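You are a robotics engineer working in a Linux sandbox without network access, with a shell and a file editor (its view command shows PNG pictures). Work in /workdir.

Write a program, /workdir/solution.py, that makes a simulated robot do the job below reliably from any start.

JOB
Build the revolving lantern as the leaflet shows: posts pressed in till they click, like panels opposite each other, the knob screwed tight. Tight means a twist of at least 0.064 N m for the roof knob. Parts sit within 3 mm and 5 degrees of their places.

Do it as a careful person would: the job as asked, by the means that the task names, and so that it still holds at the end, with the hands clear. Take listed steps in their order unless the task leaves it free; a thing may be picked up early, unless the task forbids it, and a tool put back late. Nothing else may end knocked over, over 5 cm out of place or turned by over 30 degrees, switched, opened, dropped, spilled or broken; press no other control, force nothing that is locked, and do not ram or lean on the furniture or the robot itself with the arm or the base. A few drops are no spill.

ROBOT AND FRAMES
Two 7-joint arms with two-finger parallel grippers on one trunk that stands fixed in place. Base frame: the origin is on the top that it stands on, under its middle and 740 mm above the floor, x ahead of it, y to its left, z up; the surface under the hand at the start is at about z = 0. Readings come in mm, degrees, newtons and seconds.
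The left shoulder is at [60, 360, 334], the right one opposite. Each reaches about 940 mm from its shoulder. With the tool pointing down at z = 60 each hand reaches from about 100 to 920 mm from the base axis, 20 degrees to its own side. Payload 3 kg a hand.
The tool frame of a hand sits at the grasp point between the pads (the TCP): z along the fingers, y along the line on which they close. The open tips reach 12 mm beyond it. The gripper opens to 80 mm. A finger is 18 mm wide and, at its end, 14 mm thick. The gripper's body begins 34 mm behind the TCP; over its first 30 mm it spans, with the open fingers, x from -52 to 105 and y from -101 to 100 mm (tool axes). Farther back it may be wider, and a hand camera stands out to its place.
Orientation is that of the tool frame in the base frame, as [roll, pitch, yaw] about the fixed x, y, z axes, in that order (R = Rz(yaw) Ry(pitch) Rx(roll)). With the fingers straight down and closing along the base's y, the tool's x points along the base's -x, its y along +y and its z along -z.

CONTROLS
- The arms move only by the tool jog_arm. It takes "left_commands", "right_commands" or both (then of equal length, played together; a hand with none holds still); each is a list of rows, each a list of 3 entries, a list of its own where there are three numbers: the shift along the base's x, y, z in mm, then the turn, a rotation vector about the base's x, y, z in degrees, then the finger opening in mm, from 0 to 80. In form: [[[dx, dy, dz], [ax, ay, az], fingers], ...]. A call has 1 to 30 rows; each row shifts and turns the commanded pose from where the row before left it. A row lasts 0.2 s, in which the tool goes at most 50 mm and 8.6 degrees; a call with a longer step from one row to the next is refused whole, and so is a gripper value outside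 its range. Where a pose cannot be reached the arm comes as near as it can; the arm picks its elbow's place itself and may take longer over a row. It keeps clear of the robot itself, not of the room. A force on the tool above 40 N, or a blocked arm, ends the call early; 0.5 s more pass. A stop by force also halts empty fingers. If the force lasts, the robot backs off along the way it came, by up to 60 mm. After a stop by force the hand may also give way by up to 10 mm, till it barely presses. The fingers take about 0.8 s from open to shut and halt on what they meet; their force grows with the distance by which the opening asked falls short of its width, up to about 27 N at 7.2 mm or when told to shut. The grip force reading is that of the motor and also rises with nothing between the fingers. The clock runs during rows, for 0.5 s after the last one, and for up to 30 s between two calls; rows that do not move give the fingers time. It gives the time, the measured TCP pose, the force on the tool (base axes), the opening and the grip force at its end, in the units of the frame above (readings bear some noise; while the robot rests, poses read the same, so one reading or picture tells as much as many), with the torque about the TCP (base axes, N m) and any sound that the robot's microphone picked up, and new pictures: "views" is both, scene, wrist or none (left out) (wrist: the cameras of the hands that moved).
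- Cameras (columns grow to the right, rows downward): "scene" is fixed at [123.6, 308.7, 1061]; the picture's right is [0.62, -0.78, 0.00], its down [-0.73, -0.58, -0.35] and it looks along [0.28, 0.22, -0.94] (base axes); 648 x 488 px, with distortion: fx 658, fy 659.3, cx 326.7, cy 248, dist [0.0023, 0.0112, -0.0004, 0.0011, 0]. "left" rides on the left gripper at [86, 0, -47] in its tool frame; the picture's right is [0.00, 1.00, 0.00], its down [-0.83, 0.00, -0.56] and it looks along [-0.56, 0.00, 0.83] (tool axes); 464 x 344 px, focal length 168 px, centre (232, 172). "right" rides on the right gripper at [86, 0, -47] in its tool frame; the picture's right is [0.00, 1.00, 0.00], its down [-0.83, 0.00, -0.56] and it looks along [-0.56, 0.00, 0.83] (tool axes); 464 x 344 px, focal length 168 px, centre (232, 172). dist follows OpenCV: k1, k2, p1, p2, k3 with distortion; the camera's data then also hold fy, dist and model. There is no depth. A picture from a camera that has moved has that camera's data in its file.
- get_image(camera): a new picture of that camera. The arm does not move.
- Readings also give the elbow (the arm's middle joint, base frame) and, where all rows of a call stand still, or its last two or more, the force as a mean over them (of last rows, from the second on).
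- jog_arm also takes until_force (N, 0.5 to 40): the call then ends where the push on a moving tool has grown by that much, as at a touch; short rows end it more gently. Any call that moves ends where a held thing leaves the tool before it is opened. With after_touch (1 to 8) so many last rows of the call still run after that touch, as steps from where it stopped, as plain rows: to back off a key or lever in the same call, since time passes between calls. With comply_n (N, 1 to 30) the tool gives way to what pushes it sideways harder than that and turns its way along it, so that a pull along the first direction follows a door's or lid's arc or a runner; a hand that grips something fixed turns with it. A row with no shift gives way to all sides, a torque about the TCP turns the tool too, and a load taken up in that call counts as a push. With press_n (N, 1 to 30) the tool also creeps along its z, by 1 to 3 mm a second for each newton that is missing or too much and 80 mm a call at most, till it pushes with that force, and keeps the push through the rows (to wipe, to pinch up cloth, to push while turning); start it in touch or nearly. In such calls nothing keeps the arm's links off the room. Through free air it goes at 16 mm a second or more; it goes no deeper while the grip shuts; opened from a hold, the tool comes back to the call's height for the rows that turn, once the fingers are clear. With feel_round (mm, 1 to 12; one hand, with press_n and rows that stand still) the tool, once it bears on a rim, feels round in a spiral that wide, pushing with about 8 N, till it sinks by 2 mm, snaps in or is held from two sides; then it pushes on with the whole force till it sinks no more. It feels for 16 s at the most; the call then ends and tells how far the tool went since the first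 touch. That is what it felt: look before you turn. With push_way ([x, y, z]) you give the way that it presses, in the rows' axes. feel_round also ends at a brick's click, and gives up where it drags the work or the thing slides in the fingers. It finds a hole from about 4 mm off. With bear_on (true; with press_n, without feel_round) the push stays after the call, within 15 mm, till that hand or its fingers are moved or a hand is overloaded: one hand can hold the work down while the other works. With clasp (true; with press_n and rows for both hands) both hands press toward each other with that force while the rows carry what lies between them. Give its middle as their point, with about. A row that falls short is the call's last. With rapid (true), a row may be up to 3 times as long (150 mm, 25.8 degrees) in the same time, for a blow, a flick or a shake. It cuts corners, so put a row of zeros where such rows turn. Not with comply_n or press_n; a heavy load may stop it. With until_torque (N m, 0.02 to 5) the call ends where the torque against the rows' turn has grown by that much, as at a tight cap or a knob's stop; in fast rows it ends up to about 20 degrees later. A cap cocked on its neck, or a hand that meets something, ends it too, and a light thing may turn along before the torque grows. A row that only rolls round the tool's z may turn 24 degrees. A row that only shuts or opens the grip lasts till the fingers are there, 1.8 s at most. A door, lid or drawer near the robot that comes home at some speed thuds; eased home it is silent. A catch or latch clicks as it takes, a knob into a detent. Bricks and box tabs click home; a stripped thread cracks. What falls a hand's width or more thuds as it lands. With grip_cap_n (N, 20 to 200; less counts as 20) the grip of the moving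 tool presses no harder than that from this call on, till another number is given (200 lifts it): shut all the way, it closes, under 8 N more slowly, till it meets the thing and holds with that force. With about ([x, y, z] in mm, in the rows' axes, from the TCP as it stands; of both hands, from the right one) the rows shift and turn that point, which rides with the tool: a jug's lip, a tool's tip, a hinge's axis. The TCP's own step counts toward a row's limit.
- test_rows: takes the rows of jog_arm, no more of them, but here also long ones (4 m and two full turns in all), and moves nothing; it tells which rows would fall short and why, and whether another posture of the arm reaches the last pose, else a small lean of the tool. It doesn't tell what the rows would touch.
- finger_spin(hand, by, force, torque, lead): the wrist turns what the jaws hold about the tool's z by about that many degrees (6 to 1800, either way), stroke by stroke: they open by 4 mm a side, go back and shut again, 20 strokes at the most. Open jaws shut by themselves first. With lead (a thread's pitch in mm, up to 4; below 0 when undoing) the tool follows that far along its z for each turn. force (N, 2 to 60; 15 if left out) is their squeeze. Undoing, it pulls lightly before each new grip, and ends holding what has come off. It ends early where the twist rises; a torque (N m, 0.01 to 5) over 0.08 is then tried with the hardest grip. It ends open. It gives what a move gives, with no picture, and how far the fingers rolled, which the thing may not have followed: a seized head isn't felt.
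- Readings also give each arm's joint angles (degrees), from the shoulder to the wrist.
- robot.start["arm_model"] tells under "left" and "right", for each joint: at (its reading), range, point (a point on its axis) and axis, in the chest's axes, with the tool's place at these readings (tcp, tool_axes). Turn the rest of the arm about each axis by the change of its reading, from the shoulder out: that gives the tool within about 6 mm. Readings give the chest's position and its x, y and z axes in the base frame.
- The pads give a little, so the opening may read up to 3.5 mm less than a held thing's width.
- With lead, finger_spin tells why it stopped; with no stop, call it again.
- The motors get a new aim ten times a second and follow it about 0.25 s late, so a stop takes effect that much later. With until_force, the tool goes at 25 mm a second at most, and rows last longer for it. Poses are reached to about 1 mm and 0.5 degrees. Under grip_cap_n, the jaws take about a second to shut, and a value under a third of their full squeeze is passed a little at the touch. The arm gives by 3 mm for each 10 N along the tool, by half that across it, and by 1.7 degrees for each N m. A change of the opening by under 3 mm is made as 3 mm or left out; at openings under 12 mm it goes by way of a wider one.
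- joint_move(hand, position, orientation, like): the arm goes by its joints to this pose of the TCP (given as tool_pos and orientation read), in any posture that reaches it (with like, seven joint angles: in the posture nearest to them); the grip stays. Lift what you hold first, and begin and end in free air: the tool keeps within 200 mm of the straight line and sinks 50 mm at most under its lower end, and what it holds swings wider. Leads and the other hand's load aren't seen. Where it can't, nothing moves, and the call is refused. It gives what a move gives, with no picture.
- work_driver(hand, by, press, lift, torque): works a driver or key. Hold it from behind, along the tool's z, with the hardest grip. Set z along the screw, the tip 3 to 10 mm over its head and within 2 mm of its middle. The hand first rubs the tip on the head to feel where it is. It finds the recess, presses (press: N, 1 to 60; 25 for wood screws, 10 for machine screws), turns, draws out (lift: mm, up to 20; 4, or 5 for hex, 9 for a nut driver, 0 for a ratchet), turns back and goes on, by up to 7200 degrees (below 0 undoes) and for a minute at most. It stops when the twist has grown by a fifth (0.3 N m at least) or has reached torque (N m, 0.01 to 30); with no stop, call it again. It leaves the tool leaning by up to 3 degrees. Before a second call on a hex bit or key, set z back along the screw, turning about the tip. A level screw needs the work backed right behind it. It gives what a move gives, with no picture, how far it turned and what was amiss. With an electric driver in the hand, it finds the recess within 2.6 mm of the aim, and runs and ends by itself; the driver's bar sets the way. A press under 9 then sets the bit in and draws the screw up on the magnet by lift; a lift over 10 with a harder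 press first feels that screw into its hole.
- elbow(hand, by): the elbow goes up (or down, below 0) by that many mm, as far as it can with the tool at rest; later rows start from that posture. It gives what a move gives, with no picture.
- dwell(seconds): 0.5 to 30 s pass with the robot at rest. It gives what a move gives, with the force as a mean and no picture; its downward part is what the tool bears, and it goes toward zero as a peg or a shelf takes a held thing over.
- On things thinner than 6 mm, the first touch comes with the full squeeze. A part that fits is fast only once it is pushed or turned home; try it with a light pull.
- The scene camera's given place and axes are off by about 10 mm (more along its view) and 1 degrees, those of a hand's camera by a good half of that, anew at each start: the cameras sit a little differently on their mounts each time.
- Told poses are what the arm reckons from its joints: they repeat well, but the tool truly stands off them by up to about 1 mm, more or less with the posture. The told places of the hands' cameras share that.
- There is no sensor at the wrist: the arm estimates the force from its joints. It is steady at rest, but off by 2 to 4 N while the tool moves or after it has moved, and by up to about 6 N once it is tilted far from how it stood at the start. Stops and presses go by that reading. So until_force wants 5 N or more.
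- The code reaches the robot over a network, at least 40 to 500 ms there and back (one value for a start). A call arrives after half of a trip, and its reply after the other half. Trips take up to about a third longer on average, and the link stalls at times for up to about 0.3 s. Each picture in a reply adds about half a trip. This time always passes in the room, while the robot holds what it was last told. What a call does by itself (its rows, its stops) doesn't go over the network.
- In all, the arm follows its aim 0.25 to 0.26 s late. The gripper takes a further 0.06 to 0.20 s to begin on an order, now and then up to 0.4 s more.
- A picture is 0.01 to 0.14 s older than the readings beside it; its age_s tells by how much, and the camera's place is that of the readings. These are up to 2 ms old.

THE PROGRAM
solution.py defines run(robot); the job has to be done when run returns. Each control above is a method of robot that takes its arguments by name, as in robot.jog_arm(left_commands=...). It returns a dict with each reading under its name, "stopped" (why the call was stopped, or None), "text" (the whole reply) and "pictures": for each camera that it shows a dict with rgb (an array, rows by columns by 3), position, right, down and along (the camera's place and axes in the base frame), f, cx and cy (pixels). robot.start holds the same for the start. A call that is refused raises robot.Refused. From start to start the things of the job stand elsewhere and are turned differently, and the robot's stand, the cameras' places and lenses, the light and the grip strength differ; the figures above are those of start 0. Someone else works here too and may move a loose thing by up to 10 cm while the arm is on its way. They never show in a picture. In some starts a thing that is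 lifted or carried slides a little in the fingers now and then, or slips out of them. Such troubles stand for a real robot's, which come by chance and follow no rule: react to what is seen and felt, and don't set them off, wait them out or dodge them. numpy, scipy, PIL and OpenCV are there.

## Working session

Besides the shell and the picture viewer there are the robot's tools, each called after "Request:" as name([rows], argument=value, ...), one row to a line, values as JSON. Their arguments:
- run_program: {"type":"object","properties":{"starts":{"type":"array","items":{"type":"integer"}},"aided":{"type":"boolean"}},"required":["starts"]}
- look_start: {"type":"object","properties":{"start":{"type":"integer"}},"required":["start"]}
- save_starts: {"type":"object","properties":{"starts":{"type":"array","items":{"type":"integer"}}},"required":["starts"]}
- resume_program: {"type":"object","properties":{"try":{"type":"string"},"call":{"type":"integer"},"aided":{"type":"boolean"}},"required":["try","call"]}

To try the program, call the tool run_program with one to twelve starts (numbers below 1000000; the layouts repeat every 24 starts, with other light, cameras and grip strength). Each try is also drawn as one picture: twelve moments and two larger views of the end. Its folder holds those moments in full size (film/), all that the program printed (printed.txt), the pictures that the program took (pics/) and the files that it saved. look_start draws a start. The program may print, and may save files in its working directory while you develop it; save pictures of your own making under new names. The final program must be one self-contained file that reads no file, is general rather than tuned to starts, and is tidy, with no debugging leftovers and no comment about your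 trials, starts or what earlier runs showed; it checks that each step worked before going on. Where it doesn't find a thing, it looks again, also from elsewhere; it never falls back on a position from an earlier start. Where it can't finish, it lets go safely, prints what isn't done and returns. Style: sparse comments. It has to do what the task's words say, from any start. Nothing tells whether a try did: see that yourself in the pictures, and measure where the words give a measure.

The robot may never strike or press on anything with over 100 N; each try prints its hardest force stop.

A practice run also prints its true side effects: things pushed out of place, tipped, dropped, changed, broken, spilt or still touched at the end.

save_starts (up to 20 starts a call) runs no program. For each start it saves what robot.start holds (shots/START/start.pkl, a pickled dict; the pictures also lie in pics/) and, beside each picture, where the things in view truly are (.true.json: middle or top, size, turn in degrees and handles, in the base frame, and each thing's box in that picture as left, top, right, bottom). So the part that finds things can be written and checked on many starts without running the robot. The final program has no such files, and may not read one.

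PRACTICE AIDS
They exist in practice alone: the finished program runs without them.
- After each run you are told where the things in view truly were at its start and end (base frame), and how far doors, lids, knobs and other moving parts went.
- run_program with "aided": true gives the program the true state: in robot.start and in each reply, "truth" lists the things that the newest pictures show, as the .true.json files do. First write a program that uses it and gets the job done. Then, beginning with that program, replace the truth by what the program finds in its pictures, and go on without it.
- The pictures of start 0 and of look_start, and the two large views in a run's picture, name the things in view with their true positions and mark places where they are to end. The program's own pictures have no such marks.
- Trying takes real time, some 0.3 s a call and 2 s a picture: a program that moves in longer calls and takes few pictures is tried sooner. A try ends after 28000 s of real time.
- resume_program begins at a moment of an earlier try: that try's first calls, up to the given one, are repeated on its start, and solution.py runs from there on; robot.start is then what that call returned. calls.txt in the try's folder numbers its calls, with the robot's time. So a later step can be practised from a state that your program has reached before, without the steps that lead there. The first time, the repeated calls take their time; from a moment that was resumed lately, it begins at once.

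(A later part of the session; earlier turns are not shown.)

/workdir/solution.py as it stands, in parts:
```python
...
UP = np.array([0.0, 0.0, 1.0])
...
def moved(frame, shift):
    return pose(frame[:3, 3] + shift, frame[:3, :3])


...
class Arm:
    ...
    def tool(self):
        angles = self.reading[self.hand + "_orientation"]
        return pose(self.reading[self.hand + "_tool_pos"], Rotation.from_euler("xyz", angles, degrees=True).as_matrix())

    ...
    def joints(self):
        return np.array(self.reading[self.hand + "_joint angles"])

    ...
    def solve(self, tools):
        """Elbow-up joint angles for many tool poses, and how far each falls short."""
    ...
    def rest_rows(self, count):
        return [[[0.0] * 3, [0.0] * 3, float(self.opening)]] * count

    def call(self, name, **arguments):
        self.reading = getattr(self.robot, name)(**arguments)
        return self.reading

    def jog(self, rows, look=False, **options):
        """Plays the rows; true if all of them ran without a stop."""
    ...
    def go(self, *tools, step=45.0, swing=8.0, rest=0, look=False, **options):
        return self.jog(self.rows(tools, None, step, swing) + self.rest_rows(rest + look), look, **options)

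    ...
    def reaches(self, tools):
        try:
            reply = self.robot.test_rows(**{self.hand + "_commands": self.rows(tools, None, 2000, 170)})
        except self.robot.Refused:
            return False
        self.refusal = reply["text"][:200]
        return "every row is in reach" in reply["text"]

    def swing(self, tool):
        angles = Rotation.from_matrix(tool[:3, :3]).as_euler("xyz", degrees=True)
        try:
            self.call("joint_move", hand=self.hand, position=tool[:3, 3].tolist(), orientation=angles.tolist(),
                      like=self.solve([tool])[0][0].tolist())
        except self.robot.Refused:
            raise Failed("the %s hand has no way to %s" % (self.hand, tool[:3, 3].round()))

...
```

View /workdir/tmp/a.png

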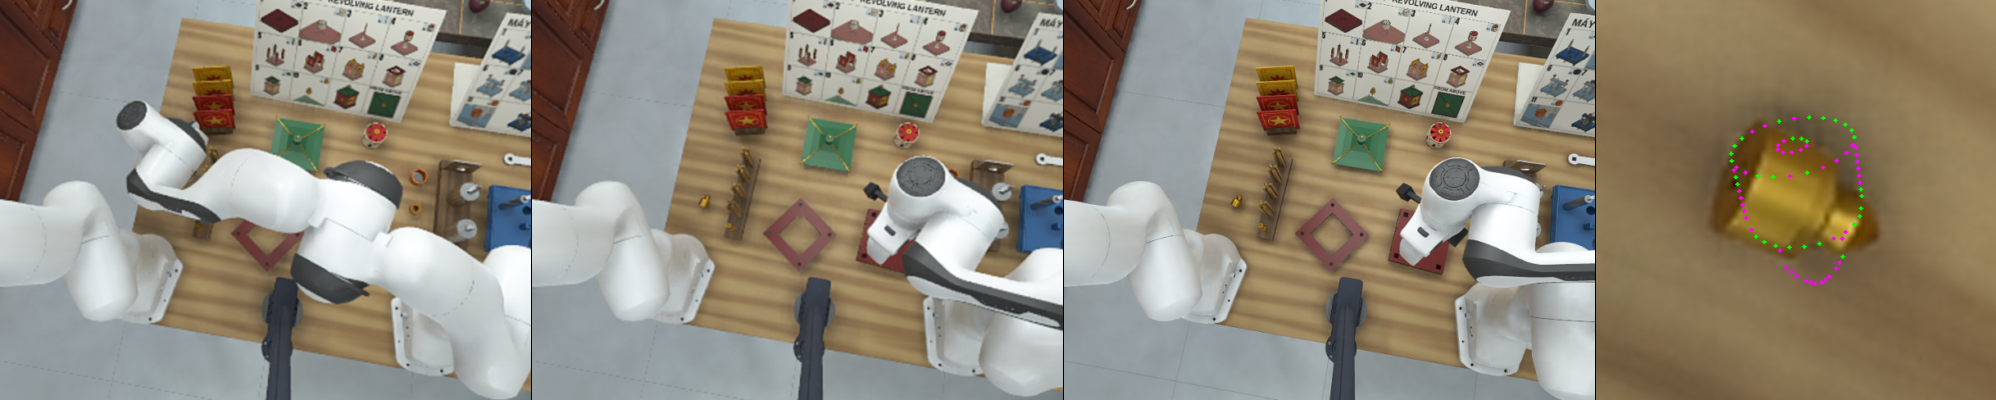

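```bash
cd /workdir; cat > dev/e12.py <<'E'
class Dev(Logged,Builder): pass
def run(robot):
    d=Dev(robot); L,R=d.arms; R.opening=0.
    def show(s): print(s,R.tool[:3,3].round(),R.joints.round(),R.reading['right_elbow'],'nom',R.solve([R.tool])[0][0].round(),R.reading['text'].count('out of reach'))
    show('start'); T=R.tool; low=moved(T,UP*(50-T[2,3])); print(R.reaches([low]),R.refusal)
    R.swing(T); show('swing'); print(R.reaches([low]),R.refusal)
    for k in range(3): R.jog(R.rest_rows(10)); show('rest')
    for z in (150,110,80,60):
        R.go(moved(T,UP*(z-T[2,3])),step=10); show('down')
    R.go(T); show('up')
    R.call('elbow',hand='right',by=60); show('elbow+')
    R.call('elbow',hand='right',by=-30); show('elbow-')
    print(R.limits)
E
cat src/[a-h]_*.py dev/dlib.py dev/e12.py > solution.py
```

```text
(no output)
```

Request:
resume_program(try="018_start22", call=75)

```text
start 22: the program ran to its end; ended at 138 s after 13 calls; force stops 0; side effects: lt lamp is still touched; picture: runs/019_start22/film.png
truly, at the start (base frame, mm): lantern base middle [199.0, -163.0, 11.0], turned -6.0 degrees; red lantern panel middle [445.0, 248.0, 59.0], turned -77.0 degrees; yellow lantern panel middle [523.0, 266.0, 59.0], turned -77.0 degrees; red lantern panel middle [484.0, 257.0, 59.0], turned -77.0 degrees; yellow lantern panel middle [562.0, 274.0, 59.0], turned -77.0 degrees; round lamp middle [294.0, 300.0, 12.0], turned -159.0 degrees; brass spindle middle [162.0, 234.0, 56.0], turned -93.0 degrees; picture drum middle [481.0, -171.0, 29.0], turned 165.0 degrees; top frame middle [179.0, 65.0, 6.0], turned -37.0 degrees; lantern roof middle [430.0, 28.0, 36.0], turned -91.0 degrees; grooved post middle [342.0, 225.0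, 75.0], turned -93.0 degrees; grooved post middle [297.0, 228.0, 75.0], turned -93.0 degrees; grooved post middle [252.0, 230.0, 75.0], turned -93.0 degrees; grooved post middle [207.0, 232.0, 75.0], turned -93.0 degrees; roof knob middle [226.0, 323.0, 13.0], turned -6.0 degrees; lantern leaflet middle [644.0, -36.0, 133.0], turned -93.0 degrees
truly, at the end (base frame, mm): lantern base middle [199.0, -163.0, 11.0], turned -6.0 degrees; red lantern panel middle [445.0, 248.0, 59.0], turned -77.0 degrees; yellow lantern panel middle [523.0, 266.0, 59.0], turned -77.0 degrees; red lantern panel middle [484.0, 257.0, 59.0], turned -77.0 degrees; yellow lantern panel middle [562.0, 274.0, 59.0], turned -77.0 degrees; round lamp middle [199.0, -164.0, 181.0], turned -165.0 degrees; brass spindle middle [162.0, 234.0, 56.0], turned -93.0 degrees; picture drum middle [481.0, -171.0, 29.0], turned 165.0 degrees; top frame middle [179.0, 65.0, 6.0], turned -37.0 degrees; lantern roof middle [430.0, 28.0, 36.0], turned -91.0 degrees; grooved post middle [342.0, 225.0, 75.0], turned -93.0 degrees; grooved post middle [297.0, 228.0, 75.0], turned -93.0 degrees; grooved post middle [252.0, 230.0, 75.0], turned -93.0 degrees; grooved post middle [207.0, 232.0, 75.0], turned -93.0 degrees; roof knob middle [226.0, 323.0, 13.0], turned -6.0 degrees; bronze bush middle [235.0, -300.0, 11.0], turned -90.0 degrees
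start [ 199. -163.  193.] [  97.  -52.  -52.  172.  -40.   67. -149.] [148.7, -568.9, 569.1] nom [  55.  -38.    0.  174.   -0.   55. -180.] 0
False right hand would fall short: row 1 (row 1: the arm would meet the robot's body; short by 46.0 mm and 0.0 degrees; another posture of the arm reaches the last pose)
swing [ 199. -163.  193.] [  73.  -40.  -23.  174.  -17.   57. -167.] [49.0, -508.2, 625.0] nom [  55.  -38.    0.  174.   -0.   55. -180.] 0
False right hand would fall short: row 1 (row 1: the arm would meet the robot's body; short by 45.0 mm and 0.0 degrees; another posture of the arm reaches the last pose)
rest [ 199. -163.  193.] [  73.  -40.  -23.  174.  -17.   57. -167.] [50.0, -509.0, 625.1] nom [  55.  -38.    0.  174.   -0.   55. -180.] 0
rest [ 199. -163.  193.] [  73.  -40.  -23.  174.  -17.   57. -167.] [50.0, -509.0, 625.1] nom [  55.  -38.    0.  174.   -0.   55. -180.] 0
rest [ 199. -163.  193.] [  73.  -40.  -23.  174.  -17.   57. -167.] [50.0, -509.0, 625.1] nom [  55.  -38.    0.  174.   -0.   55. -180.] 0
down [ 199. -163.  150.] [  96.  -41.  -55.  174.  -42.   54. -150.] [146.8, -523.0, 603.1] nom [  55.  -29.    0.  176.   -0.   44. -180.] 0
down [ 199. -162.  110.] [ 105.  -31.  -67.  174.  -48.   43. -148.] [169.1, -473.1, 620.9] nom [  55.  -18.    0.  177.    1.   32. -180.] 0
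down [ 199. -162.   80.] [ 114.  -18.  -74.  174.  -43.   31. -152.] [164.0, -401.1, 641.1] nom [  55.   -8.    0.  176.    0.   24. -180.] 0
down [ 199. -163.   76.] [ 115.  -17.  -75.  174.  -42.   29. -152.] [161.9, -389.9, 642.9] nom [  55.   -7.    0.  176.   -1.   22. -179.] 1
up [ 199. -163.  193.] [  96.  -51.  -51.  172.  -39.   67. -150.] [146.1, -566.1, 571.9] nom [  55.  -38.    0.  174.    0.   55. -180.] 0
elbow+ [ 199. -163.  193.] [  72.  -39.  -21.  174.  -15.   57. -168.] [43.9, -504.0, 627.1] nom [  55.  -38.    0.  174.    0.   55. -180.] 0
elbow- [ 200. -163.  193.] [  89.  -46.  -42.  172.  -32.   62. -156.] [110.9, -546.0, 598.0] nom [  55.  -37.    0.  174.    0.   55. -180.] 0
[[-164.  164.]
 [ -99.   99.]
 [-164.  164.]
 [   6.  174.]
 [-164.  164.]
 [ -33.  179.]
 [-209.  119.]]
```

```bash
cd /workdir && ls -la . src dev tmp && wc -l src/* dev/* && cat src/a_geom.py src/b_vision.py
```

```text
.:
total 108
drwxr-xr-x  9 agent agent  4096 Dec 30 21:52 .
drwxr-xr-x 22 root  root   4096 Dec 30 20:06 ..
drwxr-xr-x  2 agent agent  4096 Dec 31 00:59 dev
drwxr-xr-x  2 agent agent  4096 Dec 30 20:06 pics
drwxr-xr-x 34 agent agent  4096 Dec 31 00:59 runs
drwxr-xr-x 26 agent agent  4096 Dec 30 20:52 shots
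-rw-r--r--  1 agent agent 73257 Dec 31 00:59 solution.py
drwxr-xr-x  2 agent agent  4096 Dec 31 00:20 src
drwxr-xr-x  3 agent agent  4096 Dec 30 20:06 start0
drwxr-xr-x  2 agent agent  4096 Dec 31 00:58 tmp

dev:
total 100
drwxr-xr-x 2 agent agent 4096 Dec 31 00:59 .
drwxr-xr-x 9 agent agent 4096 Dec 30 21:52 ..
-rw-r--r-- 1 agent agent 5603 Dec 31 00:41 dlib.py
-rw-r--r-- 1 agent agent 1437 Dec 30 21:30 e1.py
-rw-r--r-- 1 agent agent 2269 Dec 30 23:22 e10.py
-rw-r--r-- 1 agent agent  495 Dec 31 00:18 e11.py
-rw-r--r-- 1 agent agent  719 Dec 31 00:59 e12.py
-rw-r--r-- 1 agent agent 1538 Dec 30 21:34 e2.py
-rw-r--r-- 1 agent agent 1402 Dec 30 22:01 e3.py
-rw-r--r-- 1 agent agent 1952 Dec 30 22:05 e4.py
-rw-r--r-- 1 agent agent 3011 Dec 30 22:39 e5.py
-rw-r--r-- 1 agent agent 1442 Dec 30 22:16 e6.py
-rw-r--r-- 1 agent agent 1124 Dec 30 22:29 e7.py
-rw-r--r-- 1 agent agent 2537 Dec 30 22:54 e8.py
-rw-r--r-- 1 agent agent  201 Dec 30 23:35 e9.py
-rw-r--r-- 1 agent agent 1221 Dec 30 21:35 mont.py
-rw-r--r-- 1 agent agent  555 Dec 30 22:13 off.py
-rw-r--r-- 1 agent agent 4796 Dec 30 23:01 see.py
-rw-r--r-- 1 agent agent  736 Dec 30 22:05 tlib.py
-rw-r--r-- 1 agent agent 4390 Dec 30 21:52 vis.py
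-rw-r--r-- 1 agent agent 2866 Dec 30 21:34 xlib.py
-rw-r--r-- 1 agent agent 1108 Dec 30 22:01 ylib.py

src:
total 84
drwxr-xr-x 2 agent agent  4096 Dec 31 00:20 .
drwxr-xr-x 9 agent agent  4096 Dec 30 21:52 ..
-rw-r--r-- 1 agent agent  2027 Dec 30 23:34 a_geom.py
-rw-r--r-- 1 agent agent 10941 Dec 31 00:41 b_vision.py
-rw-r--r-- 1 agent agent  7803 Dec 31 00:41 c_parts.py
-rw-r--r-- 1 agent agent  9556 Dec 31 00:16 d_arm.py
-rw-r--r-- 1 agent agent  3579 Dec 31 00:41 e_space.py
-rw-r--r-- 1 agent agent 19611 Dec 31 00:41 g_handle.py
-rw-r--r-- 1 agent agent 13418 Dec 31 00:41 h_build.py

tmp:
total 19288
drwxr-xr-x 2 agent agent    4096 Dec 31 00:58 .
drwxr-xr-x 9 agent agent    4096 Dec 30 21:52 ..
-rw-r--r-- 1 agent agent  950639 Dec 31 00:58 a.png
-rw-r--r-- 1 agent agent 1456341 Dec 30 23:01 b.png
-rw-r--r-- 1 agent agent 3858061 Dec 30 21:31 c.png
-rw-r--r-- 1 agent agent    1390 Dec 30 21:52 cal.py
-rwxr-xr-x 1 agent agent     355 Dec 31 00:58 e.sh
-rw-r--r-- 1 agent agent     713 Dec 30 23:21 fd.py
-rw-r--r-- 1 agent agent    2623 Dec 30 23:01 fp.py
-rw-r--r-- 1 agent agent     896 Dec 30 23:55 fq.py
-rw-r--r-- 1 agent agent   10592 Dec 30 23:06 g_old.py
-rw-r--r-- 1 agent agent    1464 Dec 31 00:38 h1.py
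-rw-r--r-- 1 agent agent    1269 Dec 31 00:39 h2.py
-rw-r--r-- 1 agent agent     919 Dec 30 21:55 k.py
-rw-r--r-- 1 agent agent     877 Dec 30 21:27 lay.py
-rw-r--r-- 1 agent agent     423 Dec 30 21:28 lay2.py
-rw-r--r-- 1 agent agent 1645458 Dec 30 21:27 leaf.png
-rw-r--r-- 1 agent agent 2861269 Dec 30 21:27 m0.png
-rw-r--r-- 1 agent agent 2993384 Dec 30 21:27 m1.png
-rw-r--r-- 1 agent agent 2980087 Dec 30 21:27 m2.png
-rw-r--r-- 1 agent agent 2879846 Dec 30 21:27 m3.png
-rwxr-xr-x 1 agent agent     284 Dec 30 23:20 n.sh
-rw-r--r-- 1 agent agent     681 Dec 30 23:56 o1
-rw-r--r-- 1 agent agent     726 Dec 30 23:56 o2
-rw-r--r-- 1 agent agent    1222 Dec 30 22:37 p1.py
-rw-r--r-- 1 agent agent     552 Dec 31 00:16 p2.py
-rw-r--r-- 1 agent agent     525 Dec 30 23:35 p3.py
-rw-r--r-- 1 agent agent     504 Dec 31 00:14 q1.py
-rw-r--r-- 1 agent agent     521 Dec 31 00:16 q2.py
-rw-r--r-- 1 agent agent     765 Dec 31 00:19 q3.py
-rw-r--r-- 1 agent agent     506 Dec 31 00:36 q4.py
-rw-r--r-- 1 agent agent     715 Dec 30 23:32 rt.py
-rw-r--r-- 1 agent agent     615 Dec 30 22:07 z.py
    80 src/a_geom.py
   207 src/b_vision.py
   196 src/c_parts.py
   188 src/d_arm.py
    77 src/e_space.py
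   381 src/g_handle.py
   260 src/h_build.py
    72 dev/dlib.py
    35 dev/e1.py
    34 dev/e10.py
    14 dev/e11.py
    13 dev/e12.py
    31 dev/e2.py
    24 dev/e3.py
    38 dev/e4.py
    48 dev/e5.py
    29 dev/e6.py
    22 dev/e7.py
    36 dev/e8.py
     7 dev/e9.py
    23 dev/mont.py
    13 dev/off.py
    75 dev/see.py
    14 dev/tlib.py
    80 dev/vis.py
    59 dev/xlib.py
    20 dev/ylib.py
  2076 total
"""Builds the revolving lantern with two arms, guided by the hand cameras and by touch."""
import itertools

import cv2
import numpy as np
from scipy.spatial.transform import Rotation

UP = np.array([0.0, 0.0, 1.0])
HANDS = ("left", "right")


# ---------------------------------------------------------------- geometry

def turn(vector):
    return Rotation.from_rotvec(np.radians(np.asarray(vector, float))).as_matrix()


def turn_of(matrix):
    return np.degrees(Rotation.from_matrix(matrix[:3, :3]).as_rotvec())


def pose(position=(0, 0, 0), rotation=None):
    result = np.eye(4)
    result[:3, 3] = position
    if rotation is not None:
        result[:3, :3] = rotation
    return result


def flat(x=0.0, y=0.0, z=0.0, yaw=0.0):
    return pose((x, y, z), turn((0, 0, yaw)))


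def nudge(six):
    return pose(six[:3], turn(six[3:6]))


def moved(frame, shift):
    return pose(frame[:3, 3] + shift, frame[:3, :3])


def swayed(frame, six, pivot=(0, 0, 0)):
    """The frame shifted and turned along the room's axes, about a point of its own."""
    axes = turn(six[3:6]) @ frame[:3, :3]
    return pose(apply(frame, pivot) + six[:3] - axes @ pivot, axes)


def inverse(frame):
    return pose(-frame[:3, :3].T @ frame[:3, 3], frame[:3, :3].T)


def apply(frame, points):
    return np.asarray(points, float) @ frame[:3, :3].T + frame[:3, 3]


def unit(vectors):
    vectors = np.asarray(vectors, float)
    return vectors / np.maximum(np.linalg.norm(vectors, axis=-1, keepdims=True), 1e-9)


def wrap(angle, period=360.0):
    return (angle + period / 2) % period - period / 2


def yaw_of(frame):
    return np.degrees(np.arctan2(frame[1, 0], frame[0, 0]))


def lean_of(frame):
    return np.degrees(np.arccos(np.clip(frame[2, 2], -1, 1)))


def downward(yaw, tilt=0.0):
    """Tool axes with the hand camera facing `yaw` and the fingers tipped that way by `tilt`."""
    return turn((0, 0, yaw)) @ turn((0, -tilt, 0)) @ np.diag([-1.0, 1.0, -1.0])


def apart(a, b):
    return np.linalg.norm(a[:3, 3] - b[:3, 3])


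# ---------------------------------------------------------------- pictures and edge fitting

# How the log colour changes across an edge, towards its marked side.
ANY, DARK, LIGHT, RED, GREEN, BRASS, WHITE = range(7)
CONTRASTS = np.array([(0, 0, 0), (-0.33, -0.33, -0.33), (0.33, 0.33, 0.33), (1, -1, 0),
                      (-1, 1, 0), (0.5, 0.5, -1), (-1, 0, 1)])


class View:
    def __init__(self, picture, hand, tool, gap):
        self.rgb = np.asarray(picture["rgb"], np.float32)
        axes = np.column_stack([picture["right"], picture["down"], picture["along"]])
        self.told = pose(picture["position"], Rotation.from_matrix(axes).as_matrix())
        self.camera = self.told
        self.focal = np.array([picture["f"], picture.get("fy", picture["f"])], float)
        self.centre = np.array([picture["cx"], picture["cy"]], float) - 0.5
        self.dist = np.asarray(picture.get("dist", np.zeros(5)), float)
        self.hand, self.tool, self.gap, self.fingers = hand, tool, gap, fingers(gap)

    def project(self, points, camera=None):
        local = apply(inverse(self.camera if camera is None else camera), points)
        xy = local[..., :2] / np.maximum(local[..., 2:], 1e-3)
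        r2 = np.minimum((xy ** 2).sum(-1, keepdims=True), 4.0)
        return xy * (1 + r2 * (self.dist[0] + r2 * self.dist[1])) * self.focal + self.centre

    def inside(self, pixels, margin=2.0):
        size = np.array(self.rgb.shape[1::-1]) - 1
        return ((pixels >= margin) & (pixels <= size - margin)).all(-1)

    def sample(self, pixels, image=None):
        grid = np.clip(pixels, -10, 2000).astype(np.float32)
        image = self.rgb if image is None else image
        return cv2.remap(image, grid, None, cv2.INTER_LINEAR, borderMode=cv2.BORDER_REPLICATE)


class Shape:
    """A rigid part: sampled edges, turned surfaces and the convex solids that hide things."""

    def __init__(self):
        self.edges = np.zeros((0, 10))
        self.cones = []
        self.solids = []

    def add(self, points, along, side, kind):
        rows = [np.broadcast_to(part, points.shape) for part in (points, along, side)]
        self.edges = np.vstack([self.edges, np.column_stack(rows + [np.full(len(points), kind)])])

    def line(self, a, b, side=(0, 0, 0), kind=ANY, count=12):
        a, b = np.asarray(a, float), np.asarray(b, float)
        self.add(a + np.linspace(0.14, 0.86, count)[:, None] * (b - a) if count < 6 else
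                 a + np.linspace(0.05, 0.95, count)[:, None] * (b - a), unit(b - a), side, kind)

    def square(self, half, z, kind=ANY, count=16, at=(0, 0), inward=True):
        for k in range(4):
            frame = flat(*at, z, 90 * k)
            a, b = apply(frame, [(half, -half, 0), (half, half, 0)])
            self.line(a, b, frame[:3, 0] * (-1 if inward else 1), kind, count)

    def ring(self, radius, z, kind=ANY, count=24, at=(0, 0), side=None):
        angle = np.arange(count) * 2 * np.pi / count
        out = np.column_stack([np.cos(angle), np.sin(angle), 0 * angle])
        self.add(out * radius + (*at, z), np.cross(UP, out), -out if side is None else side, kind)

    def block(self, low, high, frame=np.eye(4)):
        normals = np.vstack([frame[:3, :3].T, -frame[:3, :3].T])
        self.solids.append((normals, np.concatenate([high, np.negative(low)]) + normals @ frame[:3, 3]))

    def cone(self, r0, z0, r1, z1, kind=ANY, count=6, at=(0, 0), sides=12):
        angle = np.arange(sides) * 2 * np.pi / sides
        slope = (r1 - r0) / (z1 - z0)
        normals = np.column_stack([np.cos(angle), np.sin(angle), np.full(sides, -slope)])
        shrink = np.cos(np.pi / sides) if sides > 4 else 1.0
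        offsets = (r0 - slope * z0) - (1 - shrink) * max(r0, r1) + normals[:, :2] @ at
        scale = np.hypot(1, slope)
        self.solids.append((np.vstack([normals / scale, UP, -UP]), np.append(offsets / scale, [z1, -z0])))
        if count:
            self.cones.append((r0, z0, r1, z1, kind, count, np.array([*at, 0.0])))

    def outline(self, eye):
        """All edges as seen from `eye`, the outlines of the turned surfaces included."""
        rows = [self.edges]
        for r0, z0, r1, z1, kind, count, at in self.cones:
            d = eye - at
            cosine = (r0 + (r1 - r0) * (d[2] - z0) / (z1 - z0)) / max(np.hypot(d[0], d[1]), 1e-6)
            for sign in (-1, 1):
                angle = np.arctan2(d[1], d[0]) + sign * np.arccos(np.clip(cosine, -1, 1))
                out = np.array([np.cos(angle), np.sin(angle), 0.0])
                a, b = at + out * r0 + UP * z0, at + out * r1 + UP * z1
                block = np.zeros((count, 10))
                block[:, :3] = a + np.linspace(0.15, 0.85, count)[:, None] * (b - a)
                block[:, 3:6] = unit(b - a) if abs(cosine) < 0.95 else 0.0
                block[:, 6:9], block[:, 9] = -out, kind
                rows.append(block)
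        return np.vstack(rows)

    def hides(self, frame, eye, points, grow=-0.3):
        back = inverse(frame)
        eye, points = apply(back, eye), apply(back, points)
        hidden = np.zeros(len(points), bool)
        for normals, offsets in self.solids:
            room = offsets + grow - normals @ eye
            rate = (points - eye) @ normals.T
            cross = room / np.where(np.abs(rate) < 1e-9, 1e-9, rate)
            enter = np.where(rate < 0, cross, 0).max(1)
            leave = np.where(rate >= 0, cross, 1).min(1)
            hidden |= np.maximum(enter, 0) < np.minimum(leave, 1)
        return hidden


def fingers(gap):
    shape = Shape()
    for side in (-1, 1):
        for inner, outer, z0, z1 in ((1, 14, -6, 9.5), (8, 22, -16, -6), (10, 27, -70, -16)):
            ys = sorted([side * (gap / 2 + inner), side * (gap / 2 + outer)])
            shape.block((-9, ys[0], z0), (9, ys[1], z1))
    shape.block((-30, -105, -90), (30, 105, -36))
    return shape


class Sight:
    """The edges of one part that one picture should show."""

    def __init__(self, view, camera, shape, frame, others=()):
        self.view = view
        eye = camera[:3, 3]
        edges = shape.outline(apply(inverse(frame), eye))
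        points = apply(frame, edges[:, :3])
        pixels = view.project(points, camera)
        along = view.project(apply(frame, edges[:, :3] + 0.1 * edges[:, 3:6]), camera) - pixels
        side = view.project(apply(frame, edges[:, :3] + 0.1 * edges[:, 6:9]), camera) - pixels
        depth = (points - eye) @ camera[:3, 2]
        keep = view.inside(pixels, 3) & (depth > 20)
        keep &= np.linalg.norm(along, axis=1) * depth > 0.015 * view.focal[0]
        keep &= ~shape.hides(frame, eye, points)
        for other, where in others:
            keep &= ~other.hides(where, eye, points - 2.0 * unit(points - eye), 0.7)
        if shape.solids:
            keep &= ~view.fingers.hides(view.tool, eye, points - 2.0 * unit(points - eye), 0.6)
        normal = unit(along[:, ::-1] * (1, -1))
        normal *= np.where((normal * side).sum(1) < 0, -1, 1)[:, None]
        self.keep, self.points, self.pixels = keep, edges[keep, :3], pixels[keep]
        self.normal, self.kinds = normal[keep], edges[keep, 9].astype(int)

    def profile(self, reach):
        """Edge strength across each edge point, in half pixels out to `reach`."""
        steps = np.arange(-2 * reach - 4, 2 * reach + 5) * 0.5
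        line = self.pixels[:, None] + steps[None, :, None] * self.normal[:, None]
        tangent = self.normal[:, None, ::-1] * (1, -1)
        colours = sum(self.view.sample(line + k * tangent) for k in (-0.8, 0, 0.8)) / 3
        slope = np.linalg.norm(colours[:, 5:-3] + colours[:, 6:-2] - colours[:, 3:-5] - colours[:, 2:-6], axis=2)
        change = np.log(colours[:, 7:-1] + 12) - np.log(colours[:, 1:-7] + 12)
        agree = np.einsum("nkc,nc->nk", change, CONTRASTS[self.kinds])
        gate = np.where(self.kinds[:, None] == ANY, 1.0, np.clip((agree - 0.01) / 0.07, 0, 1))
        gate = gate * self.view.inside(line[:, 4:-4], 1)
        return slope / 2, gate

    def measure(self, reach):
        """Up to three picture edges for each point: offsets along its normal, and weights."""
        slope, gate = self.profile(reach)
        left, mid, right = slope[:, :-2], slope[:, 1:-1], slope[:, 2:]
        near = cv2.dilate(slope.astype(np.float32), np.ones((1, 7), np.uint8))[:, 1:-1]
        worth = np.where((mid >= left) & (mid > right) & (mid > 0.55 * near), mid * gate[:, 1:-1], 0)
        where = np.arange(mid.shape[1]) + 1 + 0.5 * (left - right) / np.minimum(left - 2 * mid + right, -1e-6)
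        best = np.argsort(-worth, axis=1)[:, :3]
        worth = np.take_along_axis(worth, best, 1)
        self.offsets = np.take_along_axis(where, best, 1) * 0.5 - reach
        self.weights = np.clip((worth - 6) / 22, 0, 1) * (worth > 0.3 * worth[:, :1])


def fit(layout, spread, reaches=(6, 4, 2, 2), start=None):
    """Fits the parameters of `layout` to the pictures; gives them and the shares met of all edges and of the level ones."""
    spread = np.asarray(spread, float)
    x = np.zeros(len(spread)) if start is None else np.array(start, float)
    for reach in reaches:
        sights = [Sight(*entry) for entry in layout(x)]
        if sum(len(s.points) for s in sights) < 8:
            return x, 0.0, 0.0
        used = [i for i, s in enumerate(sights) if len(s.points)]
        for i in used:
            sights[i].measure(reach)

        def shifts(values):
            entries = layout(values)
            return np.concatenate([
                ((sights[i].view.project(apply(entries[i][3], sights[i].points), entries[i][1])
                  - sights[i].pixels) * sights[i].normal).sum(1) for i in used])

        slopes = np.column_stack([shifts(x + step) / 0.01 for step in np.eye(len(x)) * 0.01])
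        offsets = np.vstack([sights[i].offsets for i in used])
        weights = np.vstack([sights[i].weights for i in used])
        change = np.zeros(len(x))
        for width in np.geomspace(reach * 0.6, reach * 0.25, 5):
            miss = offsets - (slopes @ change)[:, None]
            votes = weights * np.exp(-0.5 * (miss / width) ** 2)
            pick = votes.argmax(1)[:, None]
            weight = np.take_along_axis(votes, pick, 1)[:, 0] / 0.6 ** 2
            normal = slopes.T @ (slopes * weight[:, None]) + np.diag(spread ** -2.0)
            target = np.take_along_axis(offsets, pick, 1)[:, 0]
            change = np.linalg.solve(normal, slopes.T @ (weight * target) - x / spread ** 2)
        x = x + change
    met = ((np.abs(miss) < 0.9) & (weights > 0.15)).any(1)
    level = np.concatenate([np.abs(sights[i].normal[:, 1]) > 0.6 for i in used])
    source = np.concatenate([np.full(len(sights[i].points), id(sights[i].view)) for i in used])
    shares = [met[source == key].mean() for key in set(source) if (source == key).mean() > 0.08]
    return x, float(min(np.mean(shares), min(shares) + 0.1)), float(met[level].sum() / max(level.sum(), 4))
```

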